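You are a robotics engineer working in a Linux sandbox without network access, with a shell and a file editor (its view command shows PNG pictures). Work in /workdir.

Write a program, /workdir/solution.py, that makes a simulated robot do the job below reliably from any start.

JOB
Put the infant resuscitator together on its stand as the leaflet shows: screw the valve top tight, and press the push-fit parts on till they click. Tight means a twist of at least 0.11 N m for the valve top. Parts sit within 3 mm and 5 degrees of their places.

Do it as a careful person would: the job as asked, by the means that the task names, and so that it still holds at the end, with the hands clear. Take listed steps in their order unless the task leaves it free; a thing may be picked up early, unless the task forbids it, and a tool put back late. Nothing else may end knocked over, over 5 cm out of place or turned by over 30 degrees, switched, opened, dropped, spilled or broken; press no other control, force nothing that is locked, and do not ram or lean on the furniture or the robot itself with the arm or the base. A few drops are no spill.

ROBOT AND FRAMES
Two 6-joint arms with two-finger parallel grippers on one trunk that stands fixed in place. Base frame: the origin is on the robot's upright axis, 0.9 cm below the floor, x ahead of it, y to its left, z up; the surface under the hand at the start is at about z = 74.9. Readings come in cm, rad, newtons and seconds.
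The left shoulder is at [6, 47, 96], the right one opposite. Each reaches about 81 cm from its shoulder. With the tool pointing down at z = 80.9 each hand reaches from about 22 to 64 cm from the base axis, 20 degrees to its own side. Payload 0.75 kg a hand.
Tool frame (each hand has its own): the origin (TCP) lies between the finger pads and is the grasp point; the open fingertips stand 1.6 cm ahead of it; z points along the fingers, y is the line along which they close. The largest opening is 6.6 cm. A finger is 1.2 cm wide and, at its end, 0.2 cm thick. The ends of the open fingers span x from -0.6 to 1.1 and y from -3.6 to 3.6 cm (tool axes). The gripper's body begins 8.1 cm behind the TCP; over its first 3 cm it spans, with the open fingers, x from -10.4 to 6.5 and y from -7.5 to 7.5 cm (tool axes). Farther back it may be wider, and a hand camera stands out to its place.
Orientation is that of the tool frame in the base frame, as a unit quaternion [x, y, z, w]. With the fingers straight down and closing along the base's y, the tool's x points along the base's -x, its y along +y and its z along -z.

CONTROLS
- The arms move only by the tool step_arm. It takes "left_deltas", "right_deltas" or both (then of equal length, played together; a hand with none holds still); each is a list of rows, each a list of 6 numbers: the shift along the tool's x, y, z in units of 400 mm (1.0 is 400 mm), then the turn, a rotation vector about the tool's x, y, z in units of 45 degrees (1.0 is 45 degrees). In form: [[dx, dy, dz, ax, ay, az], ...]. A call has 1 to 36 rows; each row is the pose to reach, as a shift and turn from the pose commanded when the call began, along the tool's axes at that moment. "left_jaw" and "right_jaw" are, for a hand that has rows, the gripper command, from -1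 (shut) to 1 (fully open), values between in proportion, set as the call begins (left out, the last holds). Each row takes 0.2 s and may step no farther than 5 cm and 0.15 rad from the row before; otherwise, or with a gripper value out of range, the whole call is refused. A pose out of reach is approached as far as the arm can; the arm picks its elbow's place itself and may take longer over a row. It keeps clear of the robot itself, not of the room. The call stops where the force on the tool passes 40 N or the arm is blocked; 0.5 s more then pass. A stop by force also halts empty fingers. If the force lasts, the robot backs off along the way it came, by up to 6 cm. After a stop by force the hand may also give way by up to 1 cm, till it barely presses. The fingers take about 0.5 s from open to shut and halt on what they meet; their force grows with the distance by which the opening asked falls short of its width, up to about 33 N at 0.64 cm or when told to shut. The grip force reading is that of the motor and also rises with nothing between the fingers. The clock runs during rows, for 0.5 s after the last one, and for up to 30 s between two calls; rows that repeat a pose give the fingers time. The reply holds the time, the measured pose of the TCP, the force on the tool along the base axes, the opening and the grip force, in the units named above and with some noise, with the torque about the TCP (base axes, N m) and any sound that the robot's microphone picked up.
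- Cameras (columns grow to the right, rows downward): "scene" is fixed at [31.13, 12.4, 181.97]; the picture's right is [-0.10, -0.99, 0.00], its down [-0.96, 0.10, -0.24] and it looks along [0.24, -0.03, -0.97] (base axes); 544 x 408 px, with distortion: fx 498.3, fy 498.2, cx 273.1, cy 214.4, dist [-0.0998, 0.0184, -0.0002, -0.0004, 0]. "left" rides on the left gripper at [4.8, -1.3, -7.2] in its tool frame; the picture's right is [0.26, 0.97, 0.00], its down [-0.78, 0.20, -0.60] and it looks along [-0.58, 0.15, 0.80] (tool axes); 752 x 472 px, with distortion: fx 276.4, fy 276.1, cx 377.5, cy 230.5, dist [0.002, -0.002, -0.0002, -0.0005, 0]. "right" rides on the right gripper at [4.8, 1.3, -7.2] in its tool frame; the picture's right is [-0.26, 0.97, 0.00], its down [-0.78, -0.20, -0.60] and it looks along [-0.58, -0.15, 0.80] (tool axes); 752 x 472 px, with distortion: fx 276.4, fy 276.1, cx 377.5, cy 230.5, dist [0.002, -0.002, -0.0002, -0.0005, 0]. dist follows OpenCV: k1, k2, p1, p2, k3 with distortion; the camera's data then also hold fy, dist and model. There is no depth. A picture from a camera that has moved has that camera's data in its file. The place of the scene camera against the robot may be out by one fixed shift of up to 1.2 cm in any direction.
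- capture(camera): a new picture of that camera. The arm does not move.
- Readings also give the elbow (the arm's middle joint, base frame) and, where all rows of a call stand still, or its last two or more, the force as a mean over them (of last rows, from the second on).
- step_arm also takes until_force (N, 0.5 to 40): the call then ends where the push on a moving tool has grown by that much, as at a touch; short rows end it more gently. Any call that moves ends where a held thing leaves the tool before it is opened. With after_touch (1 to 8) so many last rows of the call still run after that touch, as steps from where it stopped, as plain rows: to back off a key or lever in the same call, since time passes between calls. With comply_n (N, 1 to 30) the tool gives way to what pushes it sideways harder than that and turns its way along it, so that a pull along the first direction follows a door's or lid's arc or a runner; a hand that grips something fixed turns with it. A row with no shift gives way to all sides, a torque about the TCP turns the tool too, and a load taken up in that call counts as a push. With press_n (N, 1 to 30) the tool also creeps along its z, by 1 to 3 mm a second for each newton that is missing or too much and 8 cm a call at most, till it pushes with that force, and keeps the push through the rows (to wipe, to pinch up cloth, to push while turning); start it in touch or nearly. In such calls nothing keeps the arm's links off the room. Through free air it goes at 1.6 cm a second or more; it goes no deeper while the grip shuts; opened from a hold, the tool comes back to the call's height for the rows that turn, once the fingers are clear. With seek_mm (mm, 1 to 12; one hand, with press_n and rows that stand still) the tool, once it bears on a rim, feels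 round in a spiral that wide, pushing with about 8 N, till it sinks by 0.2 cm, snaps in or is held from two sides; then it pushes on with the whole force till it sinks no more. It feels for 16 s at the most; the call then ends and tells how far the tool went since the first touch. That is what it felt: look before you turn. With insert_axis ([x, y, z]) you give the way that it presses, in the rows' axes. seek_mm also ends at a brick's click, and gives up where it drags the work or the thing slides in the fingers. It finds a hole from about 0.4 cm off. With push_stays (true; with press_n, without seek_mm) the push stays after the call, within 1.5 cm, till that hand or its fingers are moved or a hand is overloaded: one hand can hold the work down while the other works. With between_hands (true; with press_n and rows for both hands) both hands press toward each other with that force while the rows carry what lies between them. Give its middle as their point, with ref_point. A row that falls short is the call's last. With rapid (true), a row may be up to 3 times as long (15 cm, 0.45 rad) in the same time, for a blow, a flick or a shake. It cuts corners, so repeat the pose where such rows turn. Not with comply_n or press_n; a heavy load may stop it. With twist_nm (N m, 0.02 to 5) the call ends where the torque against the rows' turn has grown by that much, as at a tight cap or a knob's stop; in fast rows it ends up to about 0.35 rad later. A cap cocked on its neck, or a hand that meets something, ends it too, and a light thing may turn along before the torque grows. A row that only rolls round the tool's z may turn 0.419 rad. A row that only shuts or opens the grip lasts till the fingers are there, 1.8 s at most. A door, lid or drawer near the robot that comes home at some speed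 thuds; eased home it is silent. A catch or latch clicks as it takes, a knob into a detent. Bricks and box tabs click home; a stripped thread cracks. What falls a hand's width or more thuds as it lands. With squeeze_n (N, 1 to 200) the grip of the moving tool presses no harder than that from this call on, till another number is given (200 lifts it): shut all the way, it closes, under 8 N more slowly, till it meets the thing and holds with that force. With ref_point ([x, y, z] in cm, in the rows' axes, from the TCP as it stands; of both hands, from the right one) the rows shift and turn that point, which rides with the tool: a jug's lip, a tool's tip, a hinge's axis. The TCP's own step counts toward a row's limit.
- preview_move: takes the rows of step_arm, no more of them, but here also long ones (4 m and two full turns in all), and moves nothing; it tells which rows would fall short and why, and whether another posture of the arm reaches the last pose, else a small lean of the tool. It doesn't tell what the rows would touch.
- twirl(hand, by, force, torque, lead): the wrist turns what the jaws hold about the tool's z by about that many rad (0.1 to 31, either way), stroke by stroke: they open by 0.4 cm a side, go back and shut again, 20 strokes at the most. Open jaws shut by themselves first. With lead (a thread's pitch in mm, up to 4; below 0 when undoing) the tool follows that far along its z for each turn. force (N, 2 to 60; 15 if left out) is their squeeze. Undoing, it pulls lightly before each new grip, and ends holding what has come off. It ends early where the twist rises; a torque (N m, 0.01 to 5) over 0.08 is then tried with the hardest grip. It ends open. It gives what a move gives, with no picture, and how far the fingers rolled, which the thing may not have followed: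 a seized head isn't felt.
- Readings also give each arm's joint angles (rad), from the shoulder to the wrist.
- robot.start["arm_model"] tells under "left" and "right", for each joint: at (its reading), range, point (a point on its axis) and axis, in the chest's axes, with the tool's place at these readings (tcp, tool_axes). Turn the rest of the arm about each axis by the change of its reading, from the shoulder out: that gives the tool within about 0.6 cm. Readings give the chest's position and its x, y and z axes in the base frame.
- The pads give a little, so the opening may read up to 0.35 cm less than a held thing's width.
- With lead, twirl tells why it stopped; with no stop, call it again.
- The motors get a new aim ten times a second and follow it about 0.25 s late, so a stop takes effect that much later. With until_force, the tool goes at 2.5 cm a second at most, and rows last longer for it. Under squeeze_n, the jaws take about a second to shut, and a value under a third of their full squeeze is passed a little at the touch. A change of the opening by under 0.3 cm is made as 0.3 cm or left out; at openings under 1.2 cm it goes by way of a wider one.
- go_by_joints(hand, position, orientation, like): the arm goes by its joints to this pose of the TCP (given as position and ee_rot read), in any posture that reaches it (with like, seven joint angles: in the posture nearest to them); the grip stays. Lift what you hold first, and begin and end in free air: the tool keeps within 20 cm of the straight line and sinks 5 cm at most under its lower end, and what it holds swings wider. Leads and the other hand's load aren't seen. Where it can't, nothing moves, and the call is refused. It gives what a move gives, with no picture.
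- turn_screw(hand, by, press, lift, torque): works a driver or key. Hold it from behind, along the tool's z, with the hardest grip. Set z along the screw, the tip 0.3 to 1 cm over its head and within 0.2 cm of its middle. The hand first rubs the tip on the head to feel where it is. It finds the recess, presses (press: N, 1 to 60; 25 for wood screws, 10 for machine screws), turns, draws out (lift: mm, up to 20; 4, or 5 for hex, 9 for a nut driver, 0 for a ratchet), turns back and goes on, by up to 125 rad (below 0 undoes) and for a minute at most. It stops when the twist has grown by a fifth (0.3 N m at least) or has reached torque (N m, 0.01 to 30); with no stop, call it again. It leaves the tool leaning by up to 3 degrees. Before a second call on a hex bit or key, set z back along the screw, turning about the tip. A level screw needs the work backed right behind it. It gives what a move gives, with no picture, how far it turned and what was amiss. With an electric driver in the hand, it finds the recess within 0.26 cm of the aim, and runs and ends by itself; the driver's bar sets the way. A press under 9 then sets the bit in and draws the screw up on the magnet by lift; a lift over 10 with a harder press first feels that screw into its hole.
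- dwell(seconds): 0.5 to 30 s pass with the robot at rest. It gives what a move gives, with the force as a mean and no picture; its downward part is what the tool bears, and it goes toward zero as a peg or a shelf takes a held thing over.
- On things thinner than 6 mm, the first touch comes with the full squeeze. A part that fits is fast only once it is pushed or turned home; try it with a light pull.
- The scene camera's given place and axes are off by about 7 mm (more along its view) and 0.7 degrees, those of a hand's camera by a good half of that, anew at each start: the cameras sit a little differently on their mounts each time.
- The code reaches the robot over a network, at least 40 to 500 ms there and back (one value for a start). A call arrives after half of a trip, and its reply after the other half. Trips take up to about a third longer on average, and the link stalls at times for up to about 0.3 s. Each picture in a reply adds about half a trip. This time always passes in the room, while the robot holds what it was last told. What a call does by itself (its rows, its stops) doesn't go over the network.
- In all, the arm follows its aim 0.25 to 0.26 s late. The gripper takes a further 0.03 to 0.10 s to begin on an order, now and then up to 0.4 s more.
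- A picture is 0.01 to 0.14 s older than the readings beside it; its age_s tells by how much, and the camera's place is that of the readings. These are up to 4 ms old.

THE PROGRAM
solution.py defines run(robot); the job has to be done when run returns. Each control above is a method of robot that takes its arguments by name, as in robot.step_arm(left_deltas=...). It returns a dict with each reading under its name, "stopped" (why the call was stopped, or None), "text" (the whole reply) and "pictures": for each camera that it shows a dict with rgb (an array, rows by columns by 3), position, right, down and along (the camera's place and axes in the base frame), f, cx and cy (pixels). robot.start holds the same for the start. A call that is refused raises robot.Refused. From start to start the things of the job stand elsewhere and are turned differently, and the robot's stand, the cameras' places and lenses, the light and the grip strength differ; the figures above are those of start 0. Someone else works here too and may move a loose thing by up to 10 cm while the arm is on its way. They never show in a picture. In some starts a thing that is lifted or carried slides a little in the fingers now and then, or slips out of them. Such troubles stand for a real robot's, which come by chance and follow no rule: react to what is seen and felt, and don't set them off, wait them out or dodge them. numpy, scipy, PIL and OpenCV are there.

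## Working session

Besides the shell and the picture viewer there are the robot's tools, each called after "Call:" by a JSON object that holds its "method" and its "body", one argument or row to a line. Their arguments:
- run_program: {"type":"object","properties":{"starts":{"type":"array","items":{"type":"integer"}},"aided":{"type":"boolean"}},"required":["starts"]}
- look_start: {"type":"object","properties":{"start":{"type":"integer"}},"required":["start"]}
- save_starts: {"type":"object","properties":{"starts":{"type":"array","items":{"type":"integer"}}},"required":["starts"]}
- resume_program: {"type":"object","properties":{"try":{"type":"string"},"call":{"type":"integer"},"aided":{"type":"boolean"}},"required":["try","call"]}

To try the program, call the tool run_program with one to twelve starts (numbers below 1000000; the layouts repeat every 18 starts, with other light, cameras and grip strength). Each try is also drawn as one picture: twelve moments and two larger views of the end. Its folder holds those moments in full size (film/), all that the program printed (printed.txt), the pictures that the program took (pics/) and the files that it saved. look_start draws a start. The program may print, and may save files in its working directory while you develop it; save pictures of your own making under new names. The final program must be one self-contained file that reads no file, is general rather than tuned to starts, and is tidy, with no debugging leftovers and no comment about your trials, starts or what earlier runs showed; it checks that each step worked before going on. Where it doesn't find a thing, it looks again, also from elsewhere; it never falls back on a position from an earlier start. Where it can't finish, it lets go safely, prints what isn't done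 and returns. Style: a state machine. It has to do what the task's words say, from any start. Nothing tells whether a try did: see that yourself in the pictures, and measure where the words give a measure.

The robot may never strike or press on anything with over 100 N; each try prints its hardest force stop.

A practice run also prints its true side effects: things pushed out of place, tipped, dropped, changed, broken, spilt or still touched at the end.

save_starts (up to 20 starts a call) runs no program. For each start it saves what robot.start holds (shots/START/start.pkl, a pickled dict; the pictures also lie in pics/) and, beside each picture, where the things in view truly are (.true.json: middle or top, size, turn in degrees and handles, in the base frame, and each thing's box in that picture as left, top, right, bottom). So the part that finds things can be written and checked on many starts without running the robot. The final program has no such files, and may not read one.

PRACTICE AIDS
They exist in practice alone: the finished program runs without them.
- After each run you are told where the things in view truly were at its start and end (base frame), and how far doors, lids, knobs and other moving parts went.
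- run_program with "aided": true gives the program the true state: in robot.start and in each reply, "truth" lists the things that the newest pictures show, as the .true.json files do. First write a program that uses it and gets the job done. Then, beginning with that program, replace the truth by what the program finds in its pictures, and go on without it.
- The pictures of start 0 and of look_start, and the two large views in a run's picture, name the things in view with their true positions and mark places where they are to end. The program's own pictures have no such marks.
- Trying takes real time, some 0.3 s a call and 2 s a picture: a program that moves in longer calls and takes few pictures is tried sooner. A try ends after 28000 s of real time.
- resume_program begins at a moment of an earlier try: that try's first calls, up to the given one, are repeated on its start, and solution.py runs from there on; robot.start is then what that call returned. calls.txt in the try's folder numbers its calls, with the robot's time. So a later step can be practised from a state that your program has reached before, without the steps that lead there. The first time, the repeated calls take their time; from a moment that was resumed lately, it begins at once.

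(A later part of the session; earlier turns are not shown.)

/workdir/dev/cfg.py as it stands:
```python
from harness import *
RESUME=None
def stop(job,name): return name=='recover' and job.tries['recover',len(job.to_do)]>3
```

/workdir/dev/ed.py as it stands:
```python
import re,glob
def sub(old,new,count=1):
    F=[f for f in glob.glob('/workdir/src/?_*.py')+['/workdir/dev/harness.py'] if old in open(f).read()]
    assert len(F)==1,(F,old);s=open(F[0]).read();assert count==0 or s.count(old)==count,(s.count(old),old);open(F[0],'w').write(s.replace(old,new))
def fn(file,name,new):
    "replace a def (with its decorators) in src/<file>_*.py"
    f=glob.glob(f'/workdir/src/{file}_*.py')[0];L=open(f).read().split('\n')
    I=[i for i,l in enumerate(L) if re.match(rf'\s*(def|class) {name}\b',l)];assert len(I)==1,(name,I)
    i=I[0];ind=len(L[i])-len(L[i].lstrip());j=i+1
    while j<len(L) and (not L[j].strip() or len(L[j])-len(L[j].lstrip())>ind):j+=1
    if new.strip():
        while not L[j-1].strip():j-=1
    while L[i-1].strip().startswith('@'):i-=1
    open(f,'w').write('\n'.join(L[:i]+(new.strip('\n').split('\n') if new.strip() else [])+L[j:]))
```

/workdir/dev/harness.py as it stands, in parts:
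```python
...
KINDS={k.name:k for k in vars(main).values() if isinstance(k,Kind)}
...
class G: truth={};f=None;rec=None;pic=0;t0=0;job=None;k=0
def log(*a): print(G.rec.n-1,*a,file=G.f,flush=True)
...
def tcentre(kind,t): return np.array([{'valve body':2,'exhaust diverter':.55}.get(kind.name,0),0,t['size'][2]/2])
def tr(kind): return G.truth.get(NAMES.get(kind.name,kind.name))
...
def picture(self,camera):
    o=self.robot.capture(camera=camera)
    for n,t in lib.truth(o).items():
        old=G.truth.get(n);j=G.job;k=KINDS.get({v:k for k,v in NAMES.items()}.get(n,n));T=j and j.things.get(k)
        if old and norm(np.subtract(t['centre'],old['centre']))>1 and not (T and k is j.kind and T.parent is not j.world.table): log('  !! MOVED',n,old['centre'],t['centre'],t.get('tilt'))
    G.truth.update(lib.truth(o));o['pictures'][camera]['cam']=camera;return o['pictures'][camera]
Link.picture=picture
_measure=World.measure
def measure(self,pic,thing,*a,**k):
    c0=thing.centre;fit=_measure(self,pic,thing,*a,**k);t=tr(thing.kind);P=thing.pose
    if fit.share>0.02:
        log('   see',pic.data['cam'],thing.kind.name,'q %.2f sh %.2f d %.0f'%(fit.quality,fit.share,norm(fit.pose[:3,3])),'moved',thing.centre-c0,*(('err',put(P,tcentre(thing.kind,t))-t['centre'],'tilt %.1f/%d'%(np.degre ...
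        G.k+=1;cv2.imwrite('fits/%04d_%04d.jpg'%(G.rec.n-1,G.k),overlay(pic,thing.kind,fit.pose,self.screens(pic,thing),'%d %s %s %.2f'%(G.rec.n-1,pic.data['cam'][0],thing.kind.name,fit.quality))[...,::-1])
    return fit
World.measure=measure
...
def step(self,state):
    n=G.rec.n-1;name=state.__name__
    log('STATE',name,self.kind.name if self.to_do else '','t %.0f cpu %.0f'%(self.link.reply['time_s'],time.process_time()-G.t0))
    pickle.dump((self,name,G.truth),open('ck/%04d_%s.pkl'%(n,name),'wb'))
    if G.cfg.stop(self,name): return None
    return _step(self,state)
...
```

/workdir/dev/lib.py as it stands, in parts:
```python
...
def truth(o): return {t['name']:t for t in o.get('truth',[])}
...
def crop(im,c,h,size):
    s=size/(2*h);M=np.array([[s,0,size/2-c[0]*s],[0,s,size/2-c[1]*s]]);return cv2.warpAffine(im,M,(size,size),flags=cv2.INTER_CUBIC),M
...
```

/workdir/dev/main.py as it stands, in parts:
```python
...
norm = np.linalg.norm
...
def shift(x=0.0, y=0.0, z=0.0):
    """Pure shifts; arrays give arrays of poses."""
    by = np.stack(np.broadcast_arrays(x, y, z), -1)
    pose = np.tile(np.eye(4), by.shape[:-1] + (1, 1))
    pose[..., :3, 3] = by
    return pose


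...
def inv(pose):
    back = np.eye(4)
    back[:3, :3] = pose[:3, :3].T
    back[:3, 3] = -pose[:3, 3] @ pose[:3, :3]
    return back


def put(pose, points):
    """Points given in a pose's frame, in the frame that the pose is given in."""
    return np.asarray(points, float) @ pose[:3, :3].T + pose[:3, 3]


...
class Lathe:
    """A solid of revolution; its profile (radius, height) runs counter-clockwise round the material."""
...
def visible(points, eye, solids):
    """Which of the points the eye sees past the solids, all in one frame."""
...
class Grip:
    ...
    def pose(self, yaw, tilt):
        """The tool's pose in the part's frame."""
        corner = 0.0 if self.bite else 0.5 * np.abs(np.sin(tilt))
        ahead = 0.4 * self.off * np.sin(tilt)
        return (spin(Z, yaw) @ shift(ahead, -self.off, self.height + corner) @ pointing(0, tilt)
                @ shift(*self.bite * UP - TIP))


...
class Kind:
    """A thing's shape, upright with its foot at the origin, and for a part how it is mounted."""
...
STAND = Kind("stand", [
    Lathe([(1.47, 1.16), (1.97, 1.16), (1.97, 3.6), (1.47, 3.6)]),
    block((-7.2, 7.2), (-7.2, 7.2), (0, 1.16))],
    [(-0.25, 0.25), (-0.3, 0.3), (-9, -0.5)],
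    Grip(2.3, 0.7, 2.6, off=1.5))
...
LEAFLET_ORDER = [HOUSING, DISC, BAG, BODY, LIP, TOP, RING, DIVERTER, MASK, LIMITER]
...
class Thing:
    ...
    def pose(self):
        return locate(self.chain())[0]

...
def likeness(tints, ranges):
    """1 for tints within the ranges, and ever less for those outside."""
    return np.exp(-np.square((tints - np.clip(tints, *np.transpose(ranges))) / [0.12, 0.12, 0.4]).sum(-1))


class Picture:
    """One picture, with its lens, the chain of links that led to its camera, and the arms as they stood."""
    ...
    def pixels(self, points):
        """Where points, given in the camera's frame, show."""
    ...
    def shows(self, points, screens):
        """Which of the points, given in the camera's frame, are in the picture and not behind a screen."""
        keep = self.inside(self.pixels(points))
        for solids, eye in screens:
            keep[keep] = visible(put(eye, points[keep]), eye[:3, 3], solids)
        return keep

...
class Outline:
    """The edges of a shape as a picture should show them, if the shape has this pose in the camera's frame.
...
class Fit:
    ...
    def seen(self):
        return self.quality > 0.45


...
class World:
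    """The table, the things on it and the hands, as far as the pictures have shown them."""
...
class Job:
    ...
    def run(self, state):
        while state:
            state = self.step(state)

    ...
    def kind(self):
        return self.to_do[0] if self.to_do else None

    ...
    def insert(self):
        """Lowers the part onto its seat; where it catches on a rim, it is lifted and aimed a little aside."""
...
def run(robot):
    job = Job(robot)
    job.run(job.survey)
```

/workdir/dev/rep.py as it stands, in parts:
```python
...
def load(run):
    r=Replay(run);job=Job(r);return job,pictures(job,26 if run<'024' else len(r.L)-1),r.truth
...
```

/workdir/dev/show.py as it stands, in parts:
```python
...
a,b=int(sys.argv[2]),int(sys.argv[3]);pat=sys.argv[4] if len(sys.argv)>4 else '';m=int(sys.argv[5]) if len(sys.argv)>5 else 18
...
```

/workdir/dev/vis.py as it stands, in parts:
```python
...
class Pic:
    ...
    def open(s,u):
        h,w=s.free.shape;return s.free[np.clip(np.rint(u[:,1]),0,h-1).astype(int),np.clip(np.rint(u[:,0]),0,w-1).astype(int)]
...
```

```bash
cd /workdir && cat dev/show.py; for r in 36 37 39 40 41; do echo == $r; grep -B3 -E "no longer" runs/026_start$r/log.txt | grep -E "see|PRINT" | cut -c1-150; done
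```

```text
"show.py run first last [pattern] [max]: sheet of fit overlays"
import sys,glob,cv2,re,numpy as np
d=glob.glob(f'/workdir/runs/{sys.argv[1]}*')[0] if sys.argv[1]!='r' else '/tmp/replay'
a,b=int(sys.argv[2]),int(sys.argv[3]);pat=sys.argv[4] if len(sys.argv)>4 else '';m=int(sys.argv[5]) if len(sys.argv)>5 else 18
L=[l for l in open(d+'/log.txt') if '   see ' in l]
F=[f for f,l in zip(sorted(glob.glob(d+'/fits/*')),L) if a<=int(l.split()[0])<=b and re.search(pat,l)]
if len(F)>m: F=[F[int(i)] for i in np.linspace(0,len(F)-1,m)]
I=[cv2.imread(f) for f in F];n=min(6,len(I))
while len(I)%n:I.append(I[0]*0)
cv2.imwrite('/workdir/view/a.png',np.vstack([np.hstack(I[i:i+n]) for i in range(0,len(I),n)]))
== 36
876    see right pressure limiter q 0.38 sh 1.00 d 14 moved [0. 0. 0.] err [ 0.58  0.23 -0.19] tilt 0.8/0
876 PRINT square_up: the pressure limiter is no longer where it was
== 37
707    see right face mask q 0.60 sh 0.88 d 15 moved [-0.   -0.04  0.01] err [-0.27 -0.09 -0.14] tilt 68.2/69
709    see right face mask q 0.06 sh 1.00 d 14 moved [0. 0. 0.] err [-0.27 -0.09 -0.14] tilt 68.2/69
709 PRINT pick: the face mask is no longer where it was
723    see right face mask q 0.57 sh 0.82 d 15 moved [-0.   -0.04  0.  ] err [-0.28 -0.1  -0.16] tilt 68.3/69
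725    see right face mask q 0.04 sh 1.00 d 14 moved [0. 0. 0.] err [-0.28 -0.1  -0.16] tilt 68.3/69
725 PRINT pick: the face mask is no longer where it was
739    see right face mask q 0.60 sh 0.85 d 15 moved [-0.01 -0.01  0.01] err [-0.28 -0.08 -0.17] tilt 68.3/69
741    see right face mask q 0.04 sh 1.00 d 14 moved [0. 0. 0.] err [-0.28 -0.08 -0.17] tilt 68.3/69
741 PRINT pick: the face mask is no longer where it was
== 39
548    see right membrane ring q 0.30 sh 0.51 d 14 moved [0. 0. 0.] err [ 23.86 -16.22  -0.29] tilt 116.3/49
548 PRINT pick: the membrane ring is no longer where it was
563    see right membrane ring q 0.27 sh 1.00 d 12 moved [0. 0. 0.] err [ 22.8  -12.38  -0.26] tilt 116.3/49
563 PRINT pick: the membrane ring is no longer where it was
578    see right membrane ring q 0.18 sh 1.00 d 13 moved [0. 0. 0.] err [ 24.45 -12.93  -0.26] tilt 116.3/49
578 PRINT pick: the membrane ring is no longer where it was
== 40
523    see right membrane ring q 0.00 sh 0.98 d 12 moved [0. 0. 0.] err [8.85 0.47 0.19] tilt 0.1/0
523 PRINT pick: the membrane ring is no longer where it was
== 41
239    see left valve body q 0.08 sh 0.98 d 15 moved [0. 0. 0.] err [ 4.64 -2.78 -0.03] tilt 0.0/0
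239 PRINT pick: the valve body is no longer where it was
351    see right valve top q 0.51 sh 1.00 d 14 moved [-0.23 -0.2   0.04] err [ 0.09 -0.02  0.15] tilt 0.0/0
353    see right valve top q 0.43 sh 1.00 d 11 moved [0. 0. 0.] err [ 0.09 -0.02  0.15] tilt 0.0/0
353 PRINT pick: the valve top is no longer where it was
367    see right valve top q 0.45 sh 1.00 d 14 moved [-0.37 -0.2   0.04] err [ 0.06 -0.02  0.16] tilt 0.0/0
369    see right valve top q 0.41 sh 1.00 d 11 moved [0. 0. 0.] err [ 0.06 -0.02  0.16] tilt 0.0/0
369 PRINT pick: the valve top is no longer where it was
383    see right valve top q 0.48 sh 1.00 d 14 moved [-0.22 -0.06  0.03] err [ 0.11 -0.03  0.17] tilt 0.0/0
385    see right valve top q 0.42 sh 1.00 d 11 moved [0. 0. 0.] err [ 0.11 -0.03  0.17] tilt 0.0/0
385 PRINT pick: the valve top is no longer where it was
399    see right valve top q 0.48 sh 1.00 d 14 moved [-0.24 -0.06  0.03] err [ 0.08 -0.03  0.18] tilt 0.0/0
401    see right valve top q 0.43 sh 1.00 d 11 moved [0. 0. 0.] err [ 0.08 -0.03  0.18] tilt 0.0/0
401 PRINT pick: the valve top is no longer where it was
```

```bash
cd /workdir && python dev/show.py 026_start37 705 709 "face mask" 3 && cp view/a.png /tmp/1.png && python dev/show.py 026_start41 349 353 "valve top" 3 && cp view/a.png /tmp/2.png && python dev/show.py 026_start39 500 563 "ring" 12 && cp view/a.png /tmp/3.png && python dev/show.py 026_start36 850 876 "limiter" 6 && cp view/a.png /tmp/4.png && python - <<'E'
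import cv2,numpy as np
I=[cv2.imread(f'/tmp/{i}.png') for i in (1,2,3,4)]
I=[np.hstack(I[:2])]+I[2:]
W=max(i.shape[1] for i in I)
cv2.imwrite('/workdir/view/a.png',np.vstack([np.pad(i,((0,0),(0,W-i.shape[1]),(0,0))) for i in I]))
E
awk '/STATE approach membrane/{p=1} p' runs/026_start39/log.txt | grep -E "STATE|PRINT|!!|jaw|see .* ring|found mem|guess mem|dbg hold" | cut -c1-170 | head -40; grep -E "MOVED" runs/026_start4[01]/log.txt | cut -c1-170
```

```text
487 STATE approach membrane ring t 1089 cpu 83
492    see right membrane ring q 0.82 sh 1.00 d 18 moved [ 0.09  0.02 -0.  ] err [ 0.28 -0.17 -0.07] tilt 0.0/0
492 STATE pick membrane ring t 1112 cpu 83
492    dbg hold 1.34 20.0 [-0.06  0.46  2.12  0.51  0.74 -2.28]
494    see right membrane ring q 0.77 sh 1.00 d 14 moved [-0.03  0.04  0.01] err [ 0.25 -0.13 -0.06] tilt 0.1/0
496    see right membrane ring q 0.75 sh 0.97 d 12 moved [0.   0.02 0.  ] err [ 0.25 -0.11 -0.05] tilt 0.1/0
503    jaw right (0.0, 6) gap 0.16 force 8.3
504    jaw right (0.0,) gap 0.12 force 32.8
506    see right membrane ring q 0.74 sh 0.81 d 11 moved [ 0.02 -0.08 -0.07] err [ 0.34 -0.01 -0.04] tilt 1.1/2
506 STATE carry membrane ring t 1144 cpu 84
509 STATE align membrane ring t 1166 cpu 85
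509 PRINT align: the membrane ring has left the fingers
509 STATE recover membrane ring t 1166 cpu 85
512    jaw left (6.6,) gap 6.6 force 0.0
519   !! MOVED membrane ring [37.6, -42.8, 79.5] [35.1, -45.5, 104.1] 8
521 STATE approach membrane ring t 1208 cpu 85
521 STATE search membrane ring t 1208 cpu 85
534   !! ['heard: thud']
535   !! MOVED membrane ring [35.1, -45.5, 104.0] [34.4, -44.9, 74.8] 49
544    dbg guess membrane ring 0.48 [ 34.87 -44.83  73.55] 0.0
544    dbg guess membrane ring 0.49 [ 51.42 -62.33  74.54] 116.27
544    found membrane ring [ 51.42 -62.33  74.54] tilt 116 true [34.4, -44.9, 74.8] 49
544    see right membrane ring q 0.54 sh 1.00 d 51 moved [0. 0. 0.] err [ 17.02 -17.41  -0.27] tilt 116.3/49
544    see right membrane ring q 0.58 sh 1.00 d 52 moved [0. 0. 0.] err [ 17.02 -17.41  -0.27] tilt 116.3/49
544    see right membrane ring q 0.60 sh 1.00 d 56 moved [-0.48  0.13 -0.02] err [ 16.55 -17.29  -0.29] tilt 116.3/49
544    see right membrane ring q 0.34 sh 0.85 d 63 moved [0. 0. 0.] err [ 16.55 -17.29  -0.29] tilt 116.3/49
544    see scene membrane ring q 0.36 sh 1.00 d 185 moved [0. 0. 0.] err [ 16.55 -17.29  -0.29] tilt 116.3/49
544 STATE approach membrane ring t 1256 cpu 106
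546    see right membrane ring q 0.37 sh 1.00 d 18 moved [0. 0. 0.] err [ 16.55 -17.29  -0.29] tilt 116.3/49
546    dbg guess membrane ring 0.54 [ 58.47 -61.28  74.54] 116.27
546    found membrane ring [ 58.47 -61.28  74.54] tilt 116 true [34.4, -44.9, 74.8] 49
546    see right membrane ring q 0.63 sh 1.00 d 22 moved [-0.19  0.17 -0.02] err [ 23.86 -16.22  -0.29] tilt 116.3/49
546 STATE pick membrane ring t 1282 cpu 108
546    dbg hold 2.44 75.0 [-0.52  0.84  1.54  1.02  0.83  1.11]
548    see right membrane ring q 0.30 sh 0.51 d 14 moved [0. 0. 0.] err [ 23.86 -16.22  -0.29] tilt 116.3/49
548 PRINT pick: the membrane ring is no longer where it was
548 STATE recover membrane ring t 1291 cpu 108
551    jaw right (3.25,) gap 3.24 force 0.1
559 STATE approach membrane ring t 1328 cpu 109
561    see right membrane ring q 0.35 sh 1.00 d 18 moved [0. 0. 0.] err [ 23.86 -16.22  -0.28] tilt 116.3/49
runs/026_start40/log.txt:74   !! MOVED resuscitator stand [52.1, 1.8, 75.4] [39.7, -3.6, 75.4] 0
runs/026_start40/log.txt:523   !! MOVED membrane ring [60.7, -21.9, 74.9] [52.1, -22.6, 74.9] 0
runs/026_start40/log.txt:631   !! MOVED exhaust diverter [61.9, -34.9, 80.0] [53.0, -28.1, 75.2] 0
runs/026_start41/log.txt:73   !! MOVED resuscitator stand [50.6, -10.1, 74.8] [36.4, -5.2, 74.8] 0
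runs/026_start41/log.txt:239   !! MOVED valve body [55.9, 15.2, 75.8] [51.5, 18.1, 75.8] 0
```

View /workdir/view/a.png

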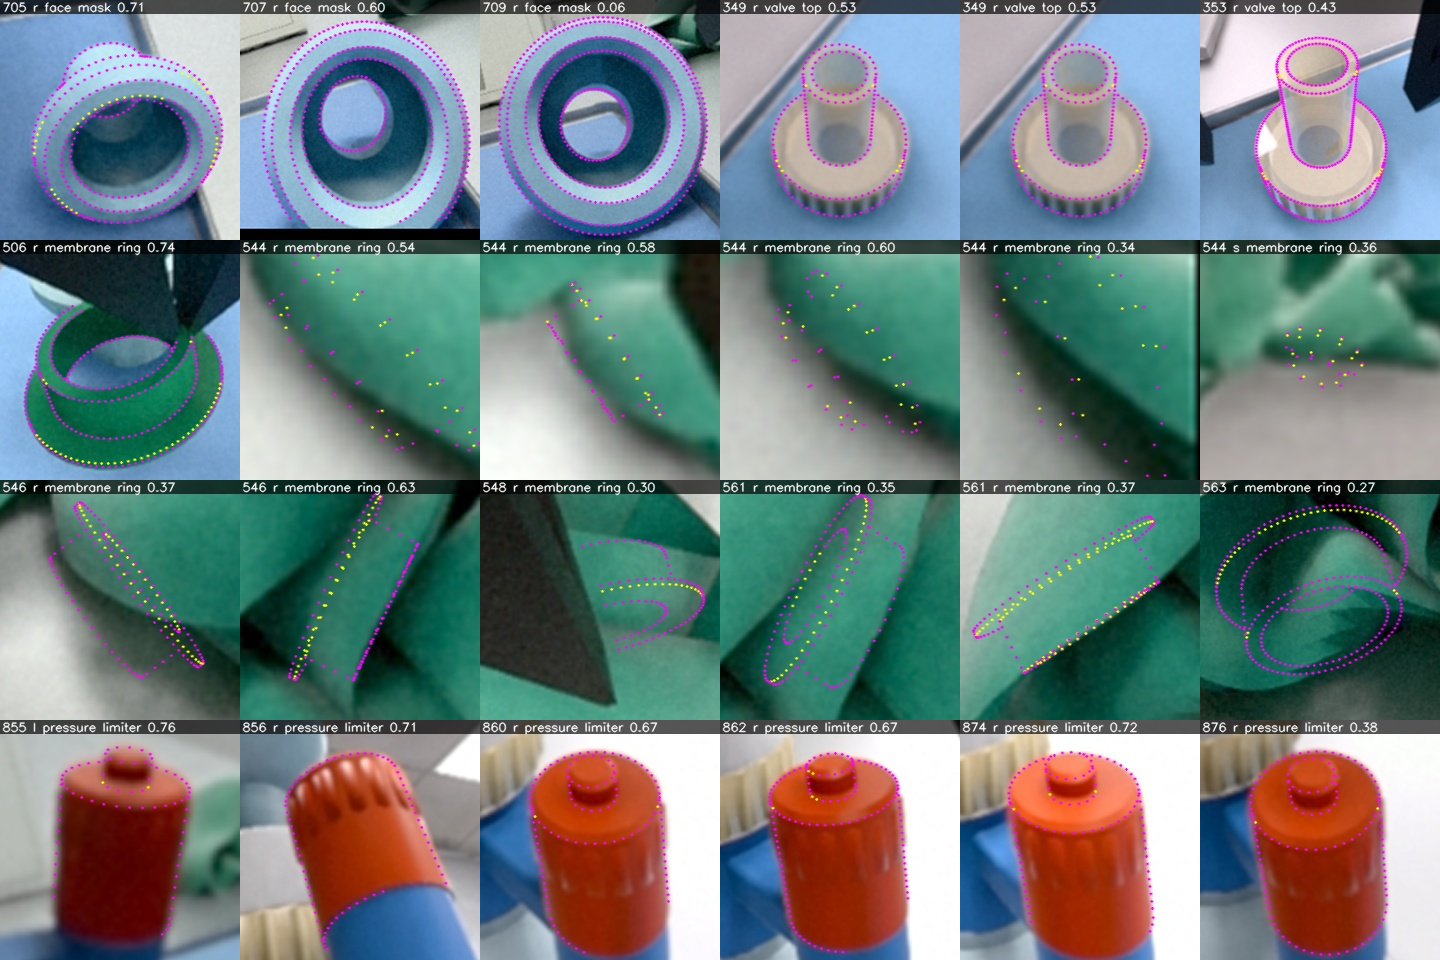

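```bash
cd /workdir && cat dev/rep.py dev/lib.py | head -120; ls dev; du -sh runs/026_start36 runs/026_start36/*; df -h /workdir /tmp | cat
```

```text
"replays the survey of recorded runs"
import main,lib,glob,pickle,time,sys
from main import *
np.set_printoptions(precision=2,suppress=True,linewidth=220)
main.dbg=lambda *a:None
NAMES={'stand':'resuscitator stand','bag':'resuscitator bag','leaflet':'resuscitator leaflet'}
def tcentre(kind,t): return np.array([{'valve body':2,'exhaust diverter':.55}.get(kind.name,0),0,t['size'][2]/2])
def truepose(kind,t):
    R=spin(Z,np.radians(t['yaw'])+{'exhaust diverter':np.pi,'leaflet':np.pi/2}.get(kind.name,0))@spin(Y,np.radians(t['tilt']))
    return shift(*t['centre'])@R@shift(*-tcentre(kind,t))
class Replay:
    Refused=KeyError
    def __init__(s,run):
        s.L=lib.load(run);s.i=0;s.truth={};s.later={}
        for n,_,_,o in s.L[::-1]: s.truth.update(lib.truth(o))
        s.start=s.next()
    def next(s):
        o=s.L[s.i][3];s.i+=1
        for p in o['pictures'].values():p['rgb']=lib.rgb(p)
        return o
    def __getattr__(s,name): return lambda **k:s.next()
def pictures(job,upto):
    r=job.link.robot;P=[]
    while r.i<=upto:
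        n,name,kw,o=r.L[r.i]
        if name=='capture':
            p=job.world.look(kw['camera']);p.name='%d%s'%(n,kw['camera'][0])
            if n<7: job.world.measure_fingers(p,p.camera.parent)
            else: P.append(p)
        else: job.link.call(name)
    return P
def load(run):
    r=Replay(run);job=Job(r);return job,pictures(job,26 if run<'024' else len(r.L)-1),r.truth
RUNS=['024_start%d/'%i for i in range(18,30)]+['025_start%d/'%i for i in range(30,36)]+['023_start%d/'%i for i in range(12)]+['022']
lib.load=(lambda f:lambda run:f(run.rstrip('/')) if not run.endswith('/') else [x for x in _all('/workdir/runs/'+run+'log.pkl')])(lib.load)
def _all(p):
    f=open(p,'rb')
    while True:
        try: yield pickle.load(f)
        except EOFError: return
import numpy as np, pickle, cv2, os, time
from scipy.spatial.transform import Rotation as Rot
np.set_printoptions(precision=2,suppress=True,linewidth=200)
DOWN=np.diag([-1.,1.,-1.])
def Rx(a): return Rot.from_euler('x',a,degrees=True).as_matrix()
def Ry(a): return Rot.from_euler('y',a,degrees=True).as_matrix()
def Rz(a): return Rot.from_euler('z',a,degrees=True).as_matrix()
def rexp(w): return cv2.Rodrigues(np.asarray(w,float))[0]
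def rlog(R): return Rot.from_matrix(R).as_rotvec()
def tool(yaw,tilt=0): return Rz(yaw)@Ry(-tilt)@DOWN
class Rec:
    "records all calls"
    def __init__(s,robot):
        s._r=robot;s.start=robot.start;s.Refused=robot.Refused;s.n=0
        s.f=open('log.pkl','wb');s._log('start',{},robot.start)
    def _log(s,name,kw,o):
        o=dict(o);P={}
        for c,p in o.get('pictures',{}).items():
            p=dict(p);p['png']=cv2.imencode('.png',p.pop('rgb'))[1];P[c]=p
        o['pictures']=P
        pickle.dump((s.n,name,kw,o),s.f);s.f.flush();s.n+=1
    def __getattr__(s,name):
        fn=getattr(s._r,name)
        def call(**kw):
            o=fn(**kw);s._log(name,kw,o);return o
        return call
    def note(s,**kw):
        pickle.dump((s.n,'note',kw,{}),s.f);s.f.flush()
def load(run):
    import glob
    f=open(glob.glob(f'/workdir/runs/{run}*/log.pkl')[0],'rb');L=[]
    while True:
        try: L.append(pickle.load(f))
        except EOFError: break
    return L
def rgb(p): return p['rgb'] if 'rgb' in p else cv2.imdecode(p['png'],1)
class Kin:
    def __init__(s,m,chest):
        k=[0,1,3,4,5,6]
        s.at=np.array(m['at'])[k];s.rng=np.array(m['range'])[k];s.pt=np.array(m['point'])[k]+chest
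        s.ax=np.array(m['axis'])[k];s.ax/=np.linalg.norm(s.ax,axis=1)[:,None]
        s.tcp=np.array(m['tcp'])+chest;s.R0=Rot.from_matrix(np.array(m['tool_axes']).T).as_matrix()
    def fk(s,q,jac=False):
        R=np.eye(3);t=np.zeros(3);A=[];P=[]
        for i in range(6):
            A.append(R@s.ax[i]);P.append(R@s.pt[i]+t)
            Ri=rexp(s.ax[i]*(q[i]-s.at[i]));t=t+R@(s.pt[i]-Ri@s.pt[i]);R=R@Ri
        p=R@s.tcp+t
        if jac:
            A=np.array(A);return p,R@s.R0,np.vstack([np.cross(A,p-np.array(P)).T,A.T])
        return p,R@s.R0
    def ik(s,p,R,q):
        q=np.array(q,float)
        for i in range(60):
            p0,R0,J=s.fk(q,True);e=np.r_[p-p0,20*rlog(R@R0.T)];J[3:]*=20
            if np.abs(e).max()<1e-4:break
            d=np.linalg.solve(J.T@J+1e-2*np.eye(6),J.T@e);q+=d*min(1,0.3/np.abs(d).max())
        return q,np.abs(e).max()
def joints(o,h): return np.array(o[h+'_joint angles'])[[0,1,3,4,5,6]]
def pose(o,h): return np.array(o[h+'_position']),Rot.from_quat(o[h+'_ee_rot']).as_matrix()
class Arm:
    def __init__(s,robot,h):
        s.r=robot;s.h=h;s.last=robot.start
        s.p,s.R=pose(robot.start,h)
        s.k=Kin(robot.start['arm_model'][h],np.array([0,0,96.]))
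    def go(s,p,R=None,jaw=None,hold=0,v=3,quiet=False,**kw):
        if R is None:R=s.R
        if not s.ok(p,R):
            print('unreachable',p);return None
        d=s.R.T@(np.array(p)-s.p);w=rlog(s.R.T@R)
        n=int(max(1,np.ceil(np.linalg.norm(d)/v),np.ceil(np.linalg.norm(w)/0.12)))
        rows=[list(d*min(1,k/n)/40)+list(w*min(1,k/n)/(np.pi/4)) for k in range(1,n+1+hold)]
        a={s.h+'_deltas':rows}
        if jaw is not None:a[s.h+'_jaw']=jaw
        s.r.note(hand=s.h,p=np.array(p,float),R=R)
        o=s.r.step_arm(**a,**kw);s.last=o
        s.p=np.array(p,float);s.R=R
        pm,Rm=pose(o,s.h)
        if not quiet or o['stopped']:print(s.r.n-1,s.h,'cmd',s.p,'err',pm-s.p,np.degrees(rlog(Rm@R.T)),o['stopped'],o[s.h+'_ft_force'],o[s.h+'_finger_gap'],[ (k,v) for k,v in o.items() if 'sound' in k or 'hear' in k])
        return o
__pycache__
all.sh
ba.py
cfg.py
col.py
col2.py
dry.py
ed.py
fing.pkl
fing.py
fing2.py
fing3.py
fing4.py
fitshape.py
fm.py
fric.py
ga.py
harness.py
kinfit.py
kinfit2.py
lag.py
lag2.py
lag3.py
lib.py
main.py
mask1.pkl
obs1.pkl
ortho.py
plot.py
rep.py
shapefit.pkl
shapes0.py
show.py
sp.py
st.py
surv.py
t1.py
tab.py
vis.py
313M	runs/026_start36
Filesystem      Size  Used Avail Use% Mounted on
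/dev/vda        252G  5.7G   76G   7% /
/dev/vda        252G  5.7G   76G   7% /
```

```bash
cd /workdir && cat dev/dry.py; sed -n '/^def truth/,/^def /p' dev/lib.py | head -30; ls -la runs/026_start36/ | head -20
```

```text
import sys,os;sys.path.insert(0,'/workdir/dev');os.makedirs('/tmp/dry',exist_ok=True);os.chdir('/tmp/dry')
from harness import *
L=lib.load('005');S=L[0][3]
for p in S['pictures'].values():p['rgb']=lib.rgb(p)
class R:
    start=S;Refused=KeyError
    def __init__(s):s.k=Link(s);s.o=dict(S,pictures={})
    def capture(s,camera):return dict(pictures={camera:dict(S['pictures'][camera],rgb=S['pictures'][camera]['rgb']*(camera=='scene'))})
    def go_by_joints(s,**kw):return dict(s.o)
    def step_arm(s,**kw):
        for a in s.k.arms:
            T=a.fk(a.aim);last=T
            for r in kw.get(a.side+'_deltas',[]):
                P=T@change(np.array(r)*np.repeat([40,np.pi/4],3));d=between(last,P);last=P;assert norm(d[:3])<5 and norm(d[3:])<.15,d
                a.aim=a.ik(P,a.aim);a.q=np.clip(a.q,a.aim-a.sag(a.aim)-FRICTION,a.aim-a.sag(a.aim)+FRICTION)
            s.o[a.side+'_joint angles']=np.insert(a.q*a.mirror,2,0);s.o[a.side+'_position']=a.fk(a.q)[:3,3]
        return dict(s.o)
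run(R())
def truth(o): return {t['name']:t for t in o.get('truth',[])}
def camR(p): return Rot.from_matrix(np.array([p['right'],p['down'],p['along']]).T).as_matrix()
total 106720
drwxr-xr-x  6 agent agent      4096 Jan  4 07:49 .
drwxr-xr-x 62 agent agent      4096 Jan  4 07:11 ..
-rw-r--r--  1 agent agent     18615 Jan  1  1970 calls.txt
drwxr-xr-x  2 agent agent      4096 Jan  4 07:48 ck
drwxr-xr-x  2 agent agent      4096 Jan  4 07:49 film
-rw-r--r--  1 agent agent   1193852 Jan  1  1970 film.png
drwxr-xr-x  2 agent agent     24576 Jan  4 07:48 fits
-rw-r--r--  1 agent agent 107753412 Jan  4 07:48 log.pkl
-rw-r--r--  1 agent agent    109683 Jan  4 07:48 log.txt
-rw-r--r--  1 agent agent    113827 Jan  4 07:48 moves.txt
drwxr-xr-x  2 agent agent     20480 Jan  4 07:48 pics
-rw-r--r--  1 agent agent       134 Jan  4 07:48 printed.txt
-rw-r--r--  1 agent agent         0 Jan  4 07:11 seen.pkl
-rw-r--r--  1 agent agent        70 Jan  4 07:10 solution.py
```

```bash
cd /workdir && python - <<'E'
import sys;sys.path.insert(0,'dev')
from ed import *
sub("""    G.truth.update(lib.truth(o));o['pictures'][camera]['cam']=camera;return""","""    G.truth.update(lib.truth(o));o['pictures'][camera].update(cam=camera,n=G.rec.n-1);return""")
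sub("""    c0=thing.centre;fit=_measure(self,pic,thing,*a,**k);t=tr(thing.kind);P=thing.pose
    if fit.share>0.02:
""","""    c0=thing.centre;fit=_measure(self,pic,thing,*a,**k);t=tr(thing.kind);P=thing.pose
    if fit.share>0.02:
        _,shape,exp,doubt,scr=G.last
        pickle.dump(dict(n=pic.data['n'],cam=pic.data['cam'],white=pic.white,kind=thing.kind.name,squash=None if shape is thing.kind else shape.solids[0].place,exp=exp,doubt=doubt,scr=[(next((k.name for k in KINDS.values() if k.solids is s),s),e) for s,e in scr],pose=fit.pose,q=fit.quality,share=fit.share,err=t and put(P,tcentre(thing.kind,t))-t['centre'],state=G.state,held=thing.parent in self.hands,loose=thing.parent is self.table),G.seen);G.seen.flush()
""")
sub("""_measure=World.measure
""","""_measure=World.measure
_track=main.track
def track(*a,**k): G.last=a[:5];return _track(*a,**k)
main.track=track
""")
sub("""    n=G.rec.n-1;name=state.__name__
""","""    n=G.rec.n-1;G.state=name=state.__name__
""")
E
cat > dev/replay.py <<'E'
"replay.py RUN: runs the present code on a run's recorded replies, in /tmp/replay/RUN"
import sys,os;sys.path.insert(0,'/workdir/dev');d='/tmp/replay/'+sys.argv[1];os.makedirs(d,exist_ok=True);os.chdir(d)
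from harness import *
class R:
    Refused=KeyError
    def __init__(s): s.f=open(f'/workdir/runs/{sys.argv[1]}/log.pkl','rb');s.n=0;s.start=s.next('start')
    def next(s,want):
        _,name,_,o=pickle.load(s.f);s.n+=1;assert name==want,(s.n,name,want)
        for p in o['pictures'].values():p['rgb']=lib.rgb(p)
        return o
    def __getattr__(s,name): return lambda **k:s.next(name)
r=R();run(r,rec=r)
E
cp dev/main.py /tmp/main026.py
(export OMP_NUM_THREADS=1 OPENBLAS_NUM_THREADS=1; for s in 41 36 37 38 39 40 42 43 44; do echo 026_start$s; done | xargs -P2 -n1 python dev/replay.py) ; for s in 36 37 38 39 40 41 42 43 44; do tail -n 2 /tmp/replay/026_start$s/log.txt | cut -c1-100| tr '\n' ' '; tail -1 runs/026_start$s/log.txt; done
```

```text
pick: the valve body is no longer where it was
pick: the valve top is no longer where it was
pick: the valve top is no longer where it was
pick: the valve top is no longer where it was
pick: the valve top is no longer where it was
align: the face mask has left the fingers
square_up: the pressure limiter is no longer where it was
The resuscitator is put together.
align: the face mask has left the fingers
pick: the face mask is no longer where it was
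pick: the face mask is no longer where it was
pick: the face mask is no longer where it was
, line 8, in next
    _,name,_,o=pickle.load(s.f);s.n+=1;assert name==want,(s.n,name,want)
               ~~~~~~~~~~~^^^^^
EOFError: Ran out of input

align: the membrane ring has left the fingers
pick: the membrane ring is no longer where it was
pick: the membrane ring is no longer where it was
pick: the membrane ring is no longer where it was
pick: the bag cannot be taken where it is
pick: the bag cannot be taken where it is
pick: the bag cannot be taken where it is
pick: the bag cannot be taken where it is
pick: the membrane ring is no longer where it was
align: the face mask has left the fingers
pick: the pressure limiter cannot be taken where it is
pick: the pressure limiter cannot be taken where it is
pick: the pressure limiter cannot be taken where it is
pick: the pressure limiter cannot be taken where it is
pick: the pressure limiter cannot be taken where it is
pick: the pressure limiter cannot be taken where it is
pick: the pressure limiter cannot be taken where it is
pick: the pressure limiter cannot be taken where it is
screw: the left arm was stopped: stopped in row 21 (left hand): the arm was blocked (hand on the other arm); the commanded pose is now the measured one
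, line 8, in next
    _,name,_,o=pickle.load(s.f);s.n+=1;assert name==want,(s.n,name,want)
               ~~~~~~~~~~~^^^^^
EOFError: Ran out of input

885 PRINT The resuscitator is put together. 885 END cpu 177 885 END cpu 189
741 STATE recover face mask t 1570 cpu 140 741 END cpu 140 741 END cpu 149
 796 END cpu 115 796 END cpu 129
578 STATE recover membrane ring t 1396 cpu 103 578 END cpu 103 578 END cpu 113
828 STATE recover pressure limiter t 1959 cpu 156 828 END cpu 156 828 END cpu 161
401 STATE recover valve top t 1037 cpu 101 401 END cpu 101 401 END cpu 112
208 STATE recover bag t 586 cpu 63 208 END cpu 63 208 END cpu 70
850 STATE recover pressure limiter t 1711 cpu 99 850 END cpu 99 850 END cpu 112
 836 END cpu 101 836 END cpu 117
```

```bash
cd /workdir && for s in 36 37 38 39 40 41 42 43 44; do cp /tmp/replay/026_start$s/seen.pkl runs/026_start$s/seen.pkl; done; cat > dev/seen.py <<'E'
"recorded measurements"
import sys;sys.path.insert(0,'/workdir/dev')
import main,lib,pickle,glob
from main import *
np.set_printoptions(precision=2,suppress=True,linewidth=220)
KINDS={k.name:k for k in vars(main).values() if isinstance(k,Kind)}
def each(p):
    f=open(p,'rb')
    while True:
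        try: yield pickle.load(f)
        except EOFError: return
class Cam:
    parent=True
    def chain(s):return ()
def records(run,want=lambda r:True):
    R=list(each(f'/workdir/runs/{run}/seen.pkl'));E=np.median([r['err'] for r in R if r['err'] is not None and r['q']>.6 and r['n']>60] or [[0,0,0]],0)
    by=collections.defaultdict(list)
    for r in R:
        r['run']=run;r['off']=norm(r['err']-E) if r['err'] is not None else np.nan
        if want(r):by[r['n']].append(r)
    for n,name,kw,o in each(f'/workdir/runs/{run}/log.pkl'):
        if n in by:
            p=o['pictures'][by[n][0]['cam']];p['rgb']=lib.rgb(p);pic=Picture(p,Cam(),by[n][0]['white'])
            for r in by[n]:
                k=KINDS[r['kind']];r['shape']=k if r['squash'] is None else Kind(k.name,[Lathe(k.solids[0].a,r['squash'])],k.colour)
                r['scr']=[(KINDS[s].solids if isinstance(s,str) else s,e) for s,e in r['scr']]
                yield pic,r
def overlay(pic,kind,pose,screens,text,size=240):
    o=Outline(pic,kind,pose,screens,3.);cc=put(pose,kind.centre);c=pic.pixels(cc);h=max(kind.size*pic.f/max(cc[2],3)*1.15,16)
    im,M=lib.crop((255*(pic.rgb/255)**.75).astype(np.uint8),c,h,size)
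    for p,w in zip(o.pixels@M[:,:2].T+M[:,2],o.weights): cv2.circle(im,tuple(int(v) for v in np.rint(p*8)),6,(255,0,255) if w>.3 else (255,255,0),-1,cv2.LINE_AA,3)
    im=im[::-1,::-1].copy();im[:14]//=3;cv2.putText(im,text,(2,11),0,.4,(255,255,255),1,cv2.LINE_AA);return im[...,::-1]
def sheet(I,n=6):
    I=list(I);n=min(n,len(I))
    while len(I)%n:I.append(I[0]*0)
    cv2.imwrite('/workdir/view/a.png',np.vstack([np.hstack(I[i:i+n]) for i in range(0,len(I),n)]))
E
cat > dev/q1.py <<'E'
from seen import *
import multiprocessing as mp
def tints(pic,kind,pose,screens):
    points = kind.skins[0][::len(kind.skins[0]) // 300 + 1]
    points = put(pose, points[visible(points, inv(pose)[:3, 3], kind.solids)])
    px=pic.pixels(points[pic.shows(points, screens)])
    return pic.tints(px[None])[0] if len(px)>2 else None
def one(run):
    out=[];rng=np.random.default_rng(0)
    for pic,r in records(run,lambda r:r['state'] not in('search','survey') and r['kind'] not in('tray','socket')):
        k=r['shape'];plain=Kind.__new__(Kind);plain.__dict__.update(k.__dict__,colour=None)
        f=track(pic,plain,r['exp'],r['doubt'],r['scr'])
        b={a:r[a] for a in('run','n','cam','kind','state','held','loose','off','q')}
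        out.append(dict(b,neg=False,edge=f.quality,share=f.share,t=tints(pic,k,f.pose,r['scr']),d=norm(f.pose[:3,3])))
        if (r['loose'] or r['held']) and r['kind']!='stand' or rng.random()<.2:
            a=rng.uniform(0,6.3);e=shift(*(2*k.size+rng.uniform(0,2))*np.array([np.cos(a),np.sin(a)*.5]))@r['exp']
            f=track(pic,plain,e,r['doubt'],r['scr'])
            out.append(dict(b,neg=True,edge=f.quality,share=f.share,t=tints(pic,k,f.pose,r['scr']),d=norm(f.pose[:3,3])))
    return out
pickle.dump(sum(mp.Pool(2).map(one,[r.split('/')[-1] for a in sys.argv[1:] for r in glob.glob(f'/workdir/runs/{a}*')],1),[]),open('/tmp/q1.pkl','wb'))
E
cd dev && time OMP_NUM_THREADS=1 OPENBLAS_NUM_THREADS=1 python q1.py 026 && cat > q2.py <<'E'
from seen import *
D=[d for d in pickle.load(open('/tmp/q1.pkl','rb')) if d['t'] is not None and d['share']>.3]
for k in [STAND]+LEAFLET_ORDER:
    P=[d for d in D if d['kind']==k.name and not d['neg'] and d['off']<.7];N=[d for d in D if d['kind']==k.name and d['neg']]
    pc=lambda v,p:np.percentile(v,p) if len(v) else None
    med=lambda d:likeness(np.median(d['t'],0),k.colour)
    print('%-16s'%k.name,len(P),'edge',pc([d['edge'] for d in P],[1,5,25,50]),'col',pc([med(d) for d in P],[1,5,25]),'| neg',len(N),pc([d['edge'] for d in N],[50,90,99]),pc([d['edge']*med(d) for d in N],[90,99,100]))
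    T=np.array([np.median(d['t'],0) for d in P]);print('      ',*np.percentile(T,[0,2,98,100],axis=0).T,k.colour)
E
python q2.py
```

```text
stand            306 edge [0.53 0.56 0.61 0.67] col [1. 1. 1.] | neg 54 [0.11 0.22 0.28] [0.09 0.27 0.31]
       [-0.17 -0.14  0.05  0.1 ] [-0.07 -0.04  0.26  0.29] [-2.7  -2.41 -1.24 -0.51] [(-0.25, 0.25), (-0.3, 0.3), (-9, -0.5)]
intake housing   402 edge [0.57 0.63 0.69 0.72] col [0.87 1.   1.  ] | neg 148 [0.14 0.31 0.41] [0.29 0.41 0.56]
       [-0.3  -0.22 -0.05 -0.03] [0.03 0.04 0.18 0.29] [-1.45 -1.27 -0.28 -0.03] [(-0.25, 0.03), (-0.02, 0.2), (-1.7, -0.15)]
intake disc      199 edge [0.61 0.65 0.7  0.74] col [1. 1. 1.] | neg 144 [0.13 0.31 0.47] [0.01 0.03 0.22]
       [0.05 0.12 0.24 0.25] [-2.44 -1.9  -0.64 -0.55] [-0.92 -0.78  0.16  0.25] [(-0.1, 0.33), (-9, -0.22), (-1.5, 9)]
bag              431 edge [0.48 0.58 0.65 0.74] col [1. 1. 1.] | neg 134 [0.15 0.24 0.33] [0.18 0.23 0.23]
       [-0.51 -0.17 -0.08 -0.07] [0.01 0.01 0.08 0.19] [-0.74 -0.67  0.22  0.31] [(-0.25, -0.06), (-0.02, 0.16), (-0.9, 9)]
valve body       457 edge [0.45 0.5  0.55 0.62] col [0.91 1.   1.  ] | neg 159 [0.12 0.24 0.31] [0.07 0.19 0.22]
       [-1.24 -1.09 -0.27 -0.11] [0.08 0.25 0.6  0.68] [-1.26 -0.98 -0.03  0.1 ] [(-9, -0.22), (0.22, 9), (-1.3, 0.1)]
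lip valve        158 edge [0.52 0.64 0.71 0.76] col [1. 1. 1.] | neg 99 [0.15 0.32 0.4 ] [0.05 0.3  0.49]
       [0.23 0.4  0.77 0.79] [-1.95 -1.75 -0.27 -0.17] [-1.23 -0.96 -0.    0.02] [(0.15, 9), (-9, 0.1), (-1.4, 9)]
valve top        379 edge [0.41 0.47 0.53 0.6 ] col [0.98 1.   1.  ] | neg 170 [0.17 0.27 0.39] [0.26 0.38 0.54]
       [-0.1  -0.08  0.09  0.19] [-0.41 -0.25 -0.    0.07] [-0.8  -0.66  0.09  0.15] [(-0.12, 0.15), (-0.35, 0.05), (-0.9, 0.1)]
membrane ring    141 edge [0.56 0.62 0.71 0.75] col [1. 1. 1.] | neg 100 [0.17 0.35 0.72] [0.28 0.72 0.73]
       [-1.7  -1.58 -0.51  0.06] [-0.74 -0.71 -0.26 -0.22] [-1.3  -1.15 -0.16 -0.03] [(-9, -0.24), (-9, 0.07), (-1.5, 0)]
exhaust diverter 200 edge [0.46 0.5  0.57 0.64] col [0.74 0.94 1.  ] | neg 116 [0.15 0.29 0.41] [0.25 0.4  0.42]
       [-0.16 -0.11  0.    0.02] [-0.05 -0.03  0.11  0.15] [-0.7  -0.59  0.23  0.28] [(-0.15, 0.05), (-0.08, 0.14), (-0.4, 9)]
face mask        145 edge [0.54 0.59 0.66 0.69] col [0.07 0.97 1.  ] | neg 126 [0.16 0.28 0.39] [0.12 0.24 0.24]
       [-0.61 -0.47 -0.17 -0.15] [0.01 0.02 0.26 0.34] [-1.08 -0.94 -0.03  0.04] [(-0.42, -0.15), (0.02, 0.22), (-1.1, 9)]
pressure limiter 84 edge [0.46 0.5  0.61 0.68] col [0.91 1.   1.  ] | neg 76 [0.29 0.44 0.65] [0.26 0.65 0.79]
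       [0.32 0.42 1.36 1.45] [-0.8  -0.62  0.3   0.34] [-1.28 -1.18  0.03  0.06] [(0.25, 9), (-0.7, 9), (-1.3, 9)]
real	2m42.173s
user	4m57.062s
sys	0m6.759s
```

```bash
cd /workdir && for k in "intake disc" "bag" "lip valve" "membrane ring"; do echo "$k:"; for r in runs/026_start*; do awk -v k="STATE pick $k" 'index($0,k){p=1} /STATE carry|STATE recover/{p=0} p && /jaw.*0.0,\)/{printf "%s/%s ",$6,$8}' $r/log.txt; done; echo; done; cd dev; cat > q3.py <<'E'
from seen import *
D=[d for d in pickle.load(open('/tmp/q1.pkl','rb')) if d['t'] is not None and d['share']>.3]
for k in [STAND]+LEAFLET_ORDER:
    P=[d for d in D if d['kind']==k.name and not d['neg'] and d['off']<.7];N=[d for d in D if d['kind']==k.name and d['neg']]
    print('%-16s'%k.name,end='')
    for f in (lambda d:likeness(np.median(d['t'],0),k.colour),lambda d:np.percentile(likeness(d['t'],k.colour),65),lambda d:np.percentile(likeness(d['t'],k.colour),75)):
        p=np.array([d['edge']*f(d) for d in P]);n=np.array([d['edge']*f(d) for d in N])
        print(' | ',np.sort([f(d) for d in P])[:4],(p<.45).sum(),(p<.38).sum(),'neg',(n>.45).sum(),(n>.38).sum(),end='')
    print()
E
python q3.py; grep -E "STATE|dbg hold" ../runs/026_start40/log.txt | awk '/approach exhaust/{p=1} /face mask/{p=0} p' | cut -c1-100
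```

```text
intake disc:
0.44/32.8 0.44/31.9 0.47/33.2 0.46/33.0 0.46/32.8 0.45/33.3 0.44/33.2 0.45/33.4 0.44/30.3 
bag:
5.2/28.9 5.16/26.4 5.03/28.6 5.2/28.9 5.94/31.0 5.22/29.4 5.18/29.8 5.37/26.4 
lip valve:
1.12/32.8 1.13/31.5 1.13/32.7 1.15/27.7 1.16/27.5 1.12/33.1 1.12/33.0 1.15/30.0 
membrane ring:
0.32/33.5 0.35/31.6 0.35/32.9 0.12/32.8 0.41/12.4 0.31/33.2 0.48/30.0 
stand            |  [1. 1. 1. 1.] 1 0 neg 0 0 |  [1. 1. 1. 1.] 1 0 neg 0 0 |  [1. 1. 1. 1.] 1 0 neg 0 0
intake housing   |  [0.57 0.65 0.79 0.87] 1 0 neg 1 5 |  [0.7  0.72 0.93 0.93] 0 0 neg 1 4 |  [0.87 0.94 1.   1.  ] 0 0 neg 1 5
intake disc      |  [1. 1. 1. 1.] 0 0 neg 0 0 |  [1. 1. 1. 1.] 0 0 neg 0 0 |  [1. 1. 1. 1.] 0 0 neg 0 0
bag              |  [0.01 0.03 0.04 0.7 ] 7 6 neg 0 0 |  [0.15 0.24 0.35 0.99] 6 6 neg 0 0 |  [0.38 0.84 0.88 1.  ] 4 4 neg 0 0
valve body       |  [0.1  0.32 0.38 0.79] 9 3 neg 0 0 |  [0.12 0.7  0.87 0.98] 8 1 neg 0 0 |  [0.13 0.81 0.97 1.  ] 7 1 neg 0 0
lip valve        |  [1. 1. 1. 1.] 0 0 neg 1 1 |  [1. 1. 1. 1.] 0 0 neg 1 1 |  [1. 1. 1. 1.] 0 0 neg 1 1
valve top        |  [0.8  0.87 0.9  0.98] 14 0 neg 1 1 |  [0.8  0.88 0.99 0.99] 13 0 neg 1 2 |  [0.94 0.99 1.   1.  ] 12 0 neg 1 2
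membrane ring    |  [0. 1. 1. 1.] 1 1 neg 2 5 |  [0. 1. 1. 1.] 1 1 neg 2 5 |  [0. 1. 1. 1.] 1 1 neg 2 5
exhaust diverter |  [0.58 0.64 0.74 0.8 ] 3 1 neg 0 2 |  [0.71 0.79 0.8  0.91] 0 0 neg 0 2 |  [0.84 0.93 0.95 0.99] 0 0 neg 0 2
face mask        |  [0.05 0.06 0.08 0.91] 3 3 neg 0 0 |  [0.6  0.61 0.62 0.64] 4 0 neg 0 0 |  [0.93 0.95 0.95 0.97] 0 0 neg 0 0
pressure limiter |  [0.47 1.   1.   1.  ] 2 1 neg 3 5 |  [1. 1. 1. 1.] 1 0 neg 5 7 |  [1. 1. 1. 1.] 1 0 neg 6 10
603 STATE approach exhaust diverter t 1368 cpu 116
606 STATE pick exhaust diverter t 1384 cpu 116
606    dbg hold 3.9 25.0 [ 0.36  0.98  1.05 -0.49  1.08  1.6 ]
617 STATE carry exhaust diverter t 1408 cpu 117
617 STATE put_down exhaust diverter t 1408 cpu 117
629 STATE approach exhaust diverter t 1445 cpu 119
631 STATE pick exhaust diverter t 1452 cpu 120
631    dbg hold 0.96 20.0 [ 0.52  0.76  1.47 -0.45  0.88  1.61]
642 STATE carry exhaust diverter t 1477 cpu 121
644 STATE align exhaust diverter t 1493 cpu 121
651 STATE insert exhaust diverter t 1499 cpu 123
672 STATE push exhaust diverter t 1529 cpu 125
680 STATE release exhaust diverter t 1543 cpu 125
683 STATE check exhaust diverter t 1549 cpu 125
```

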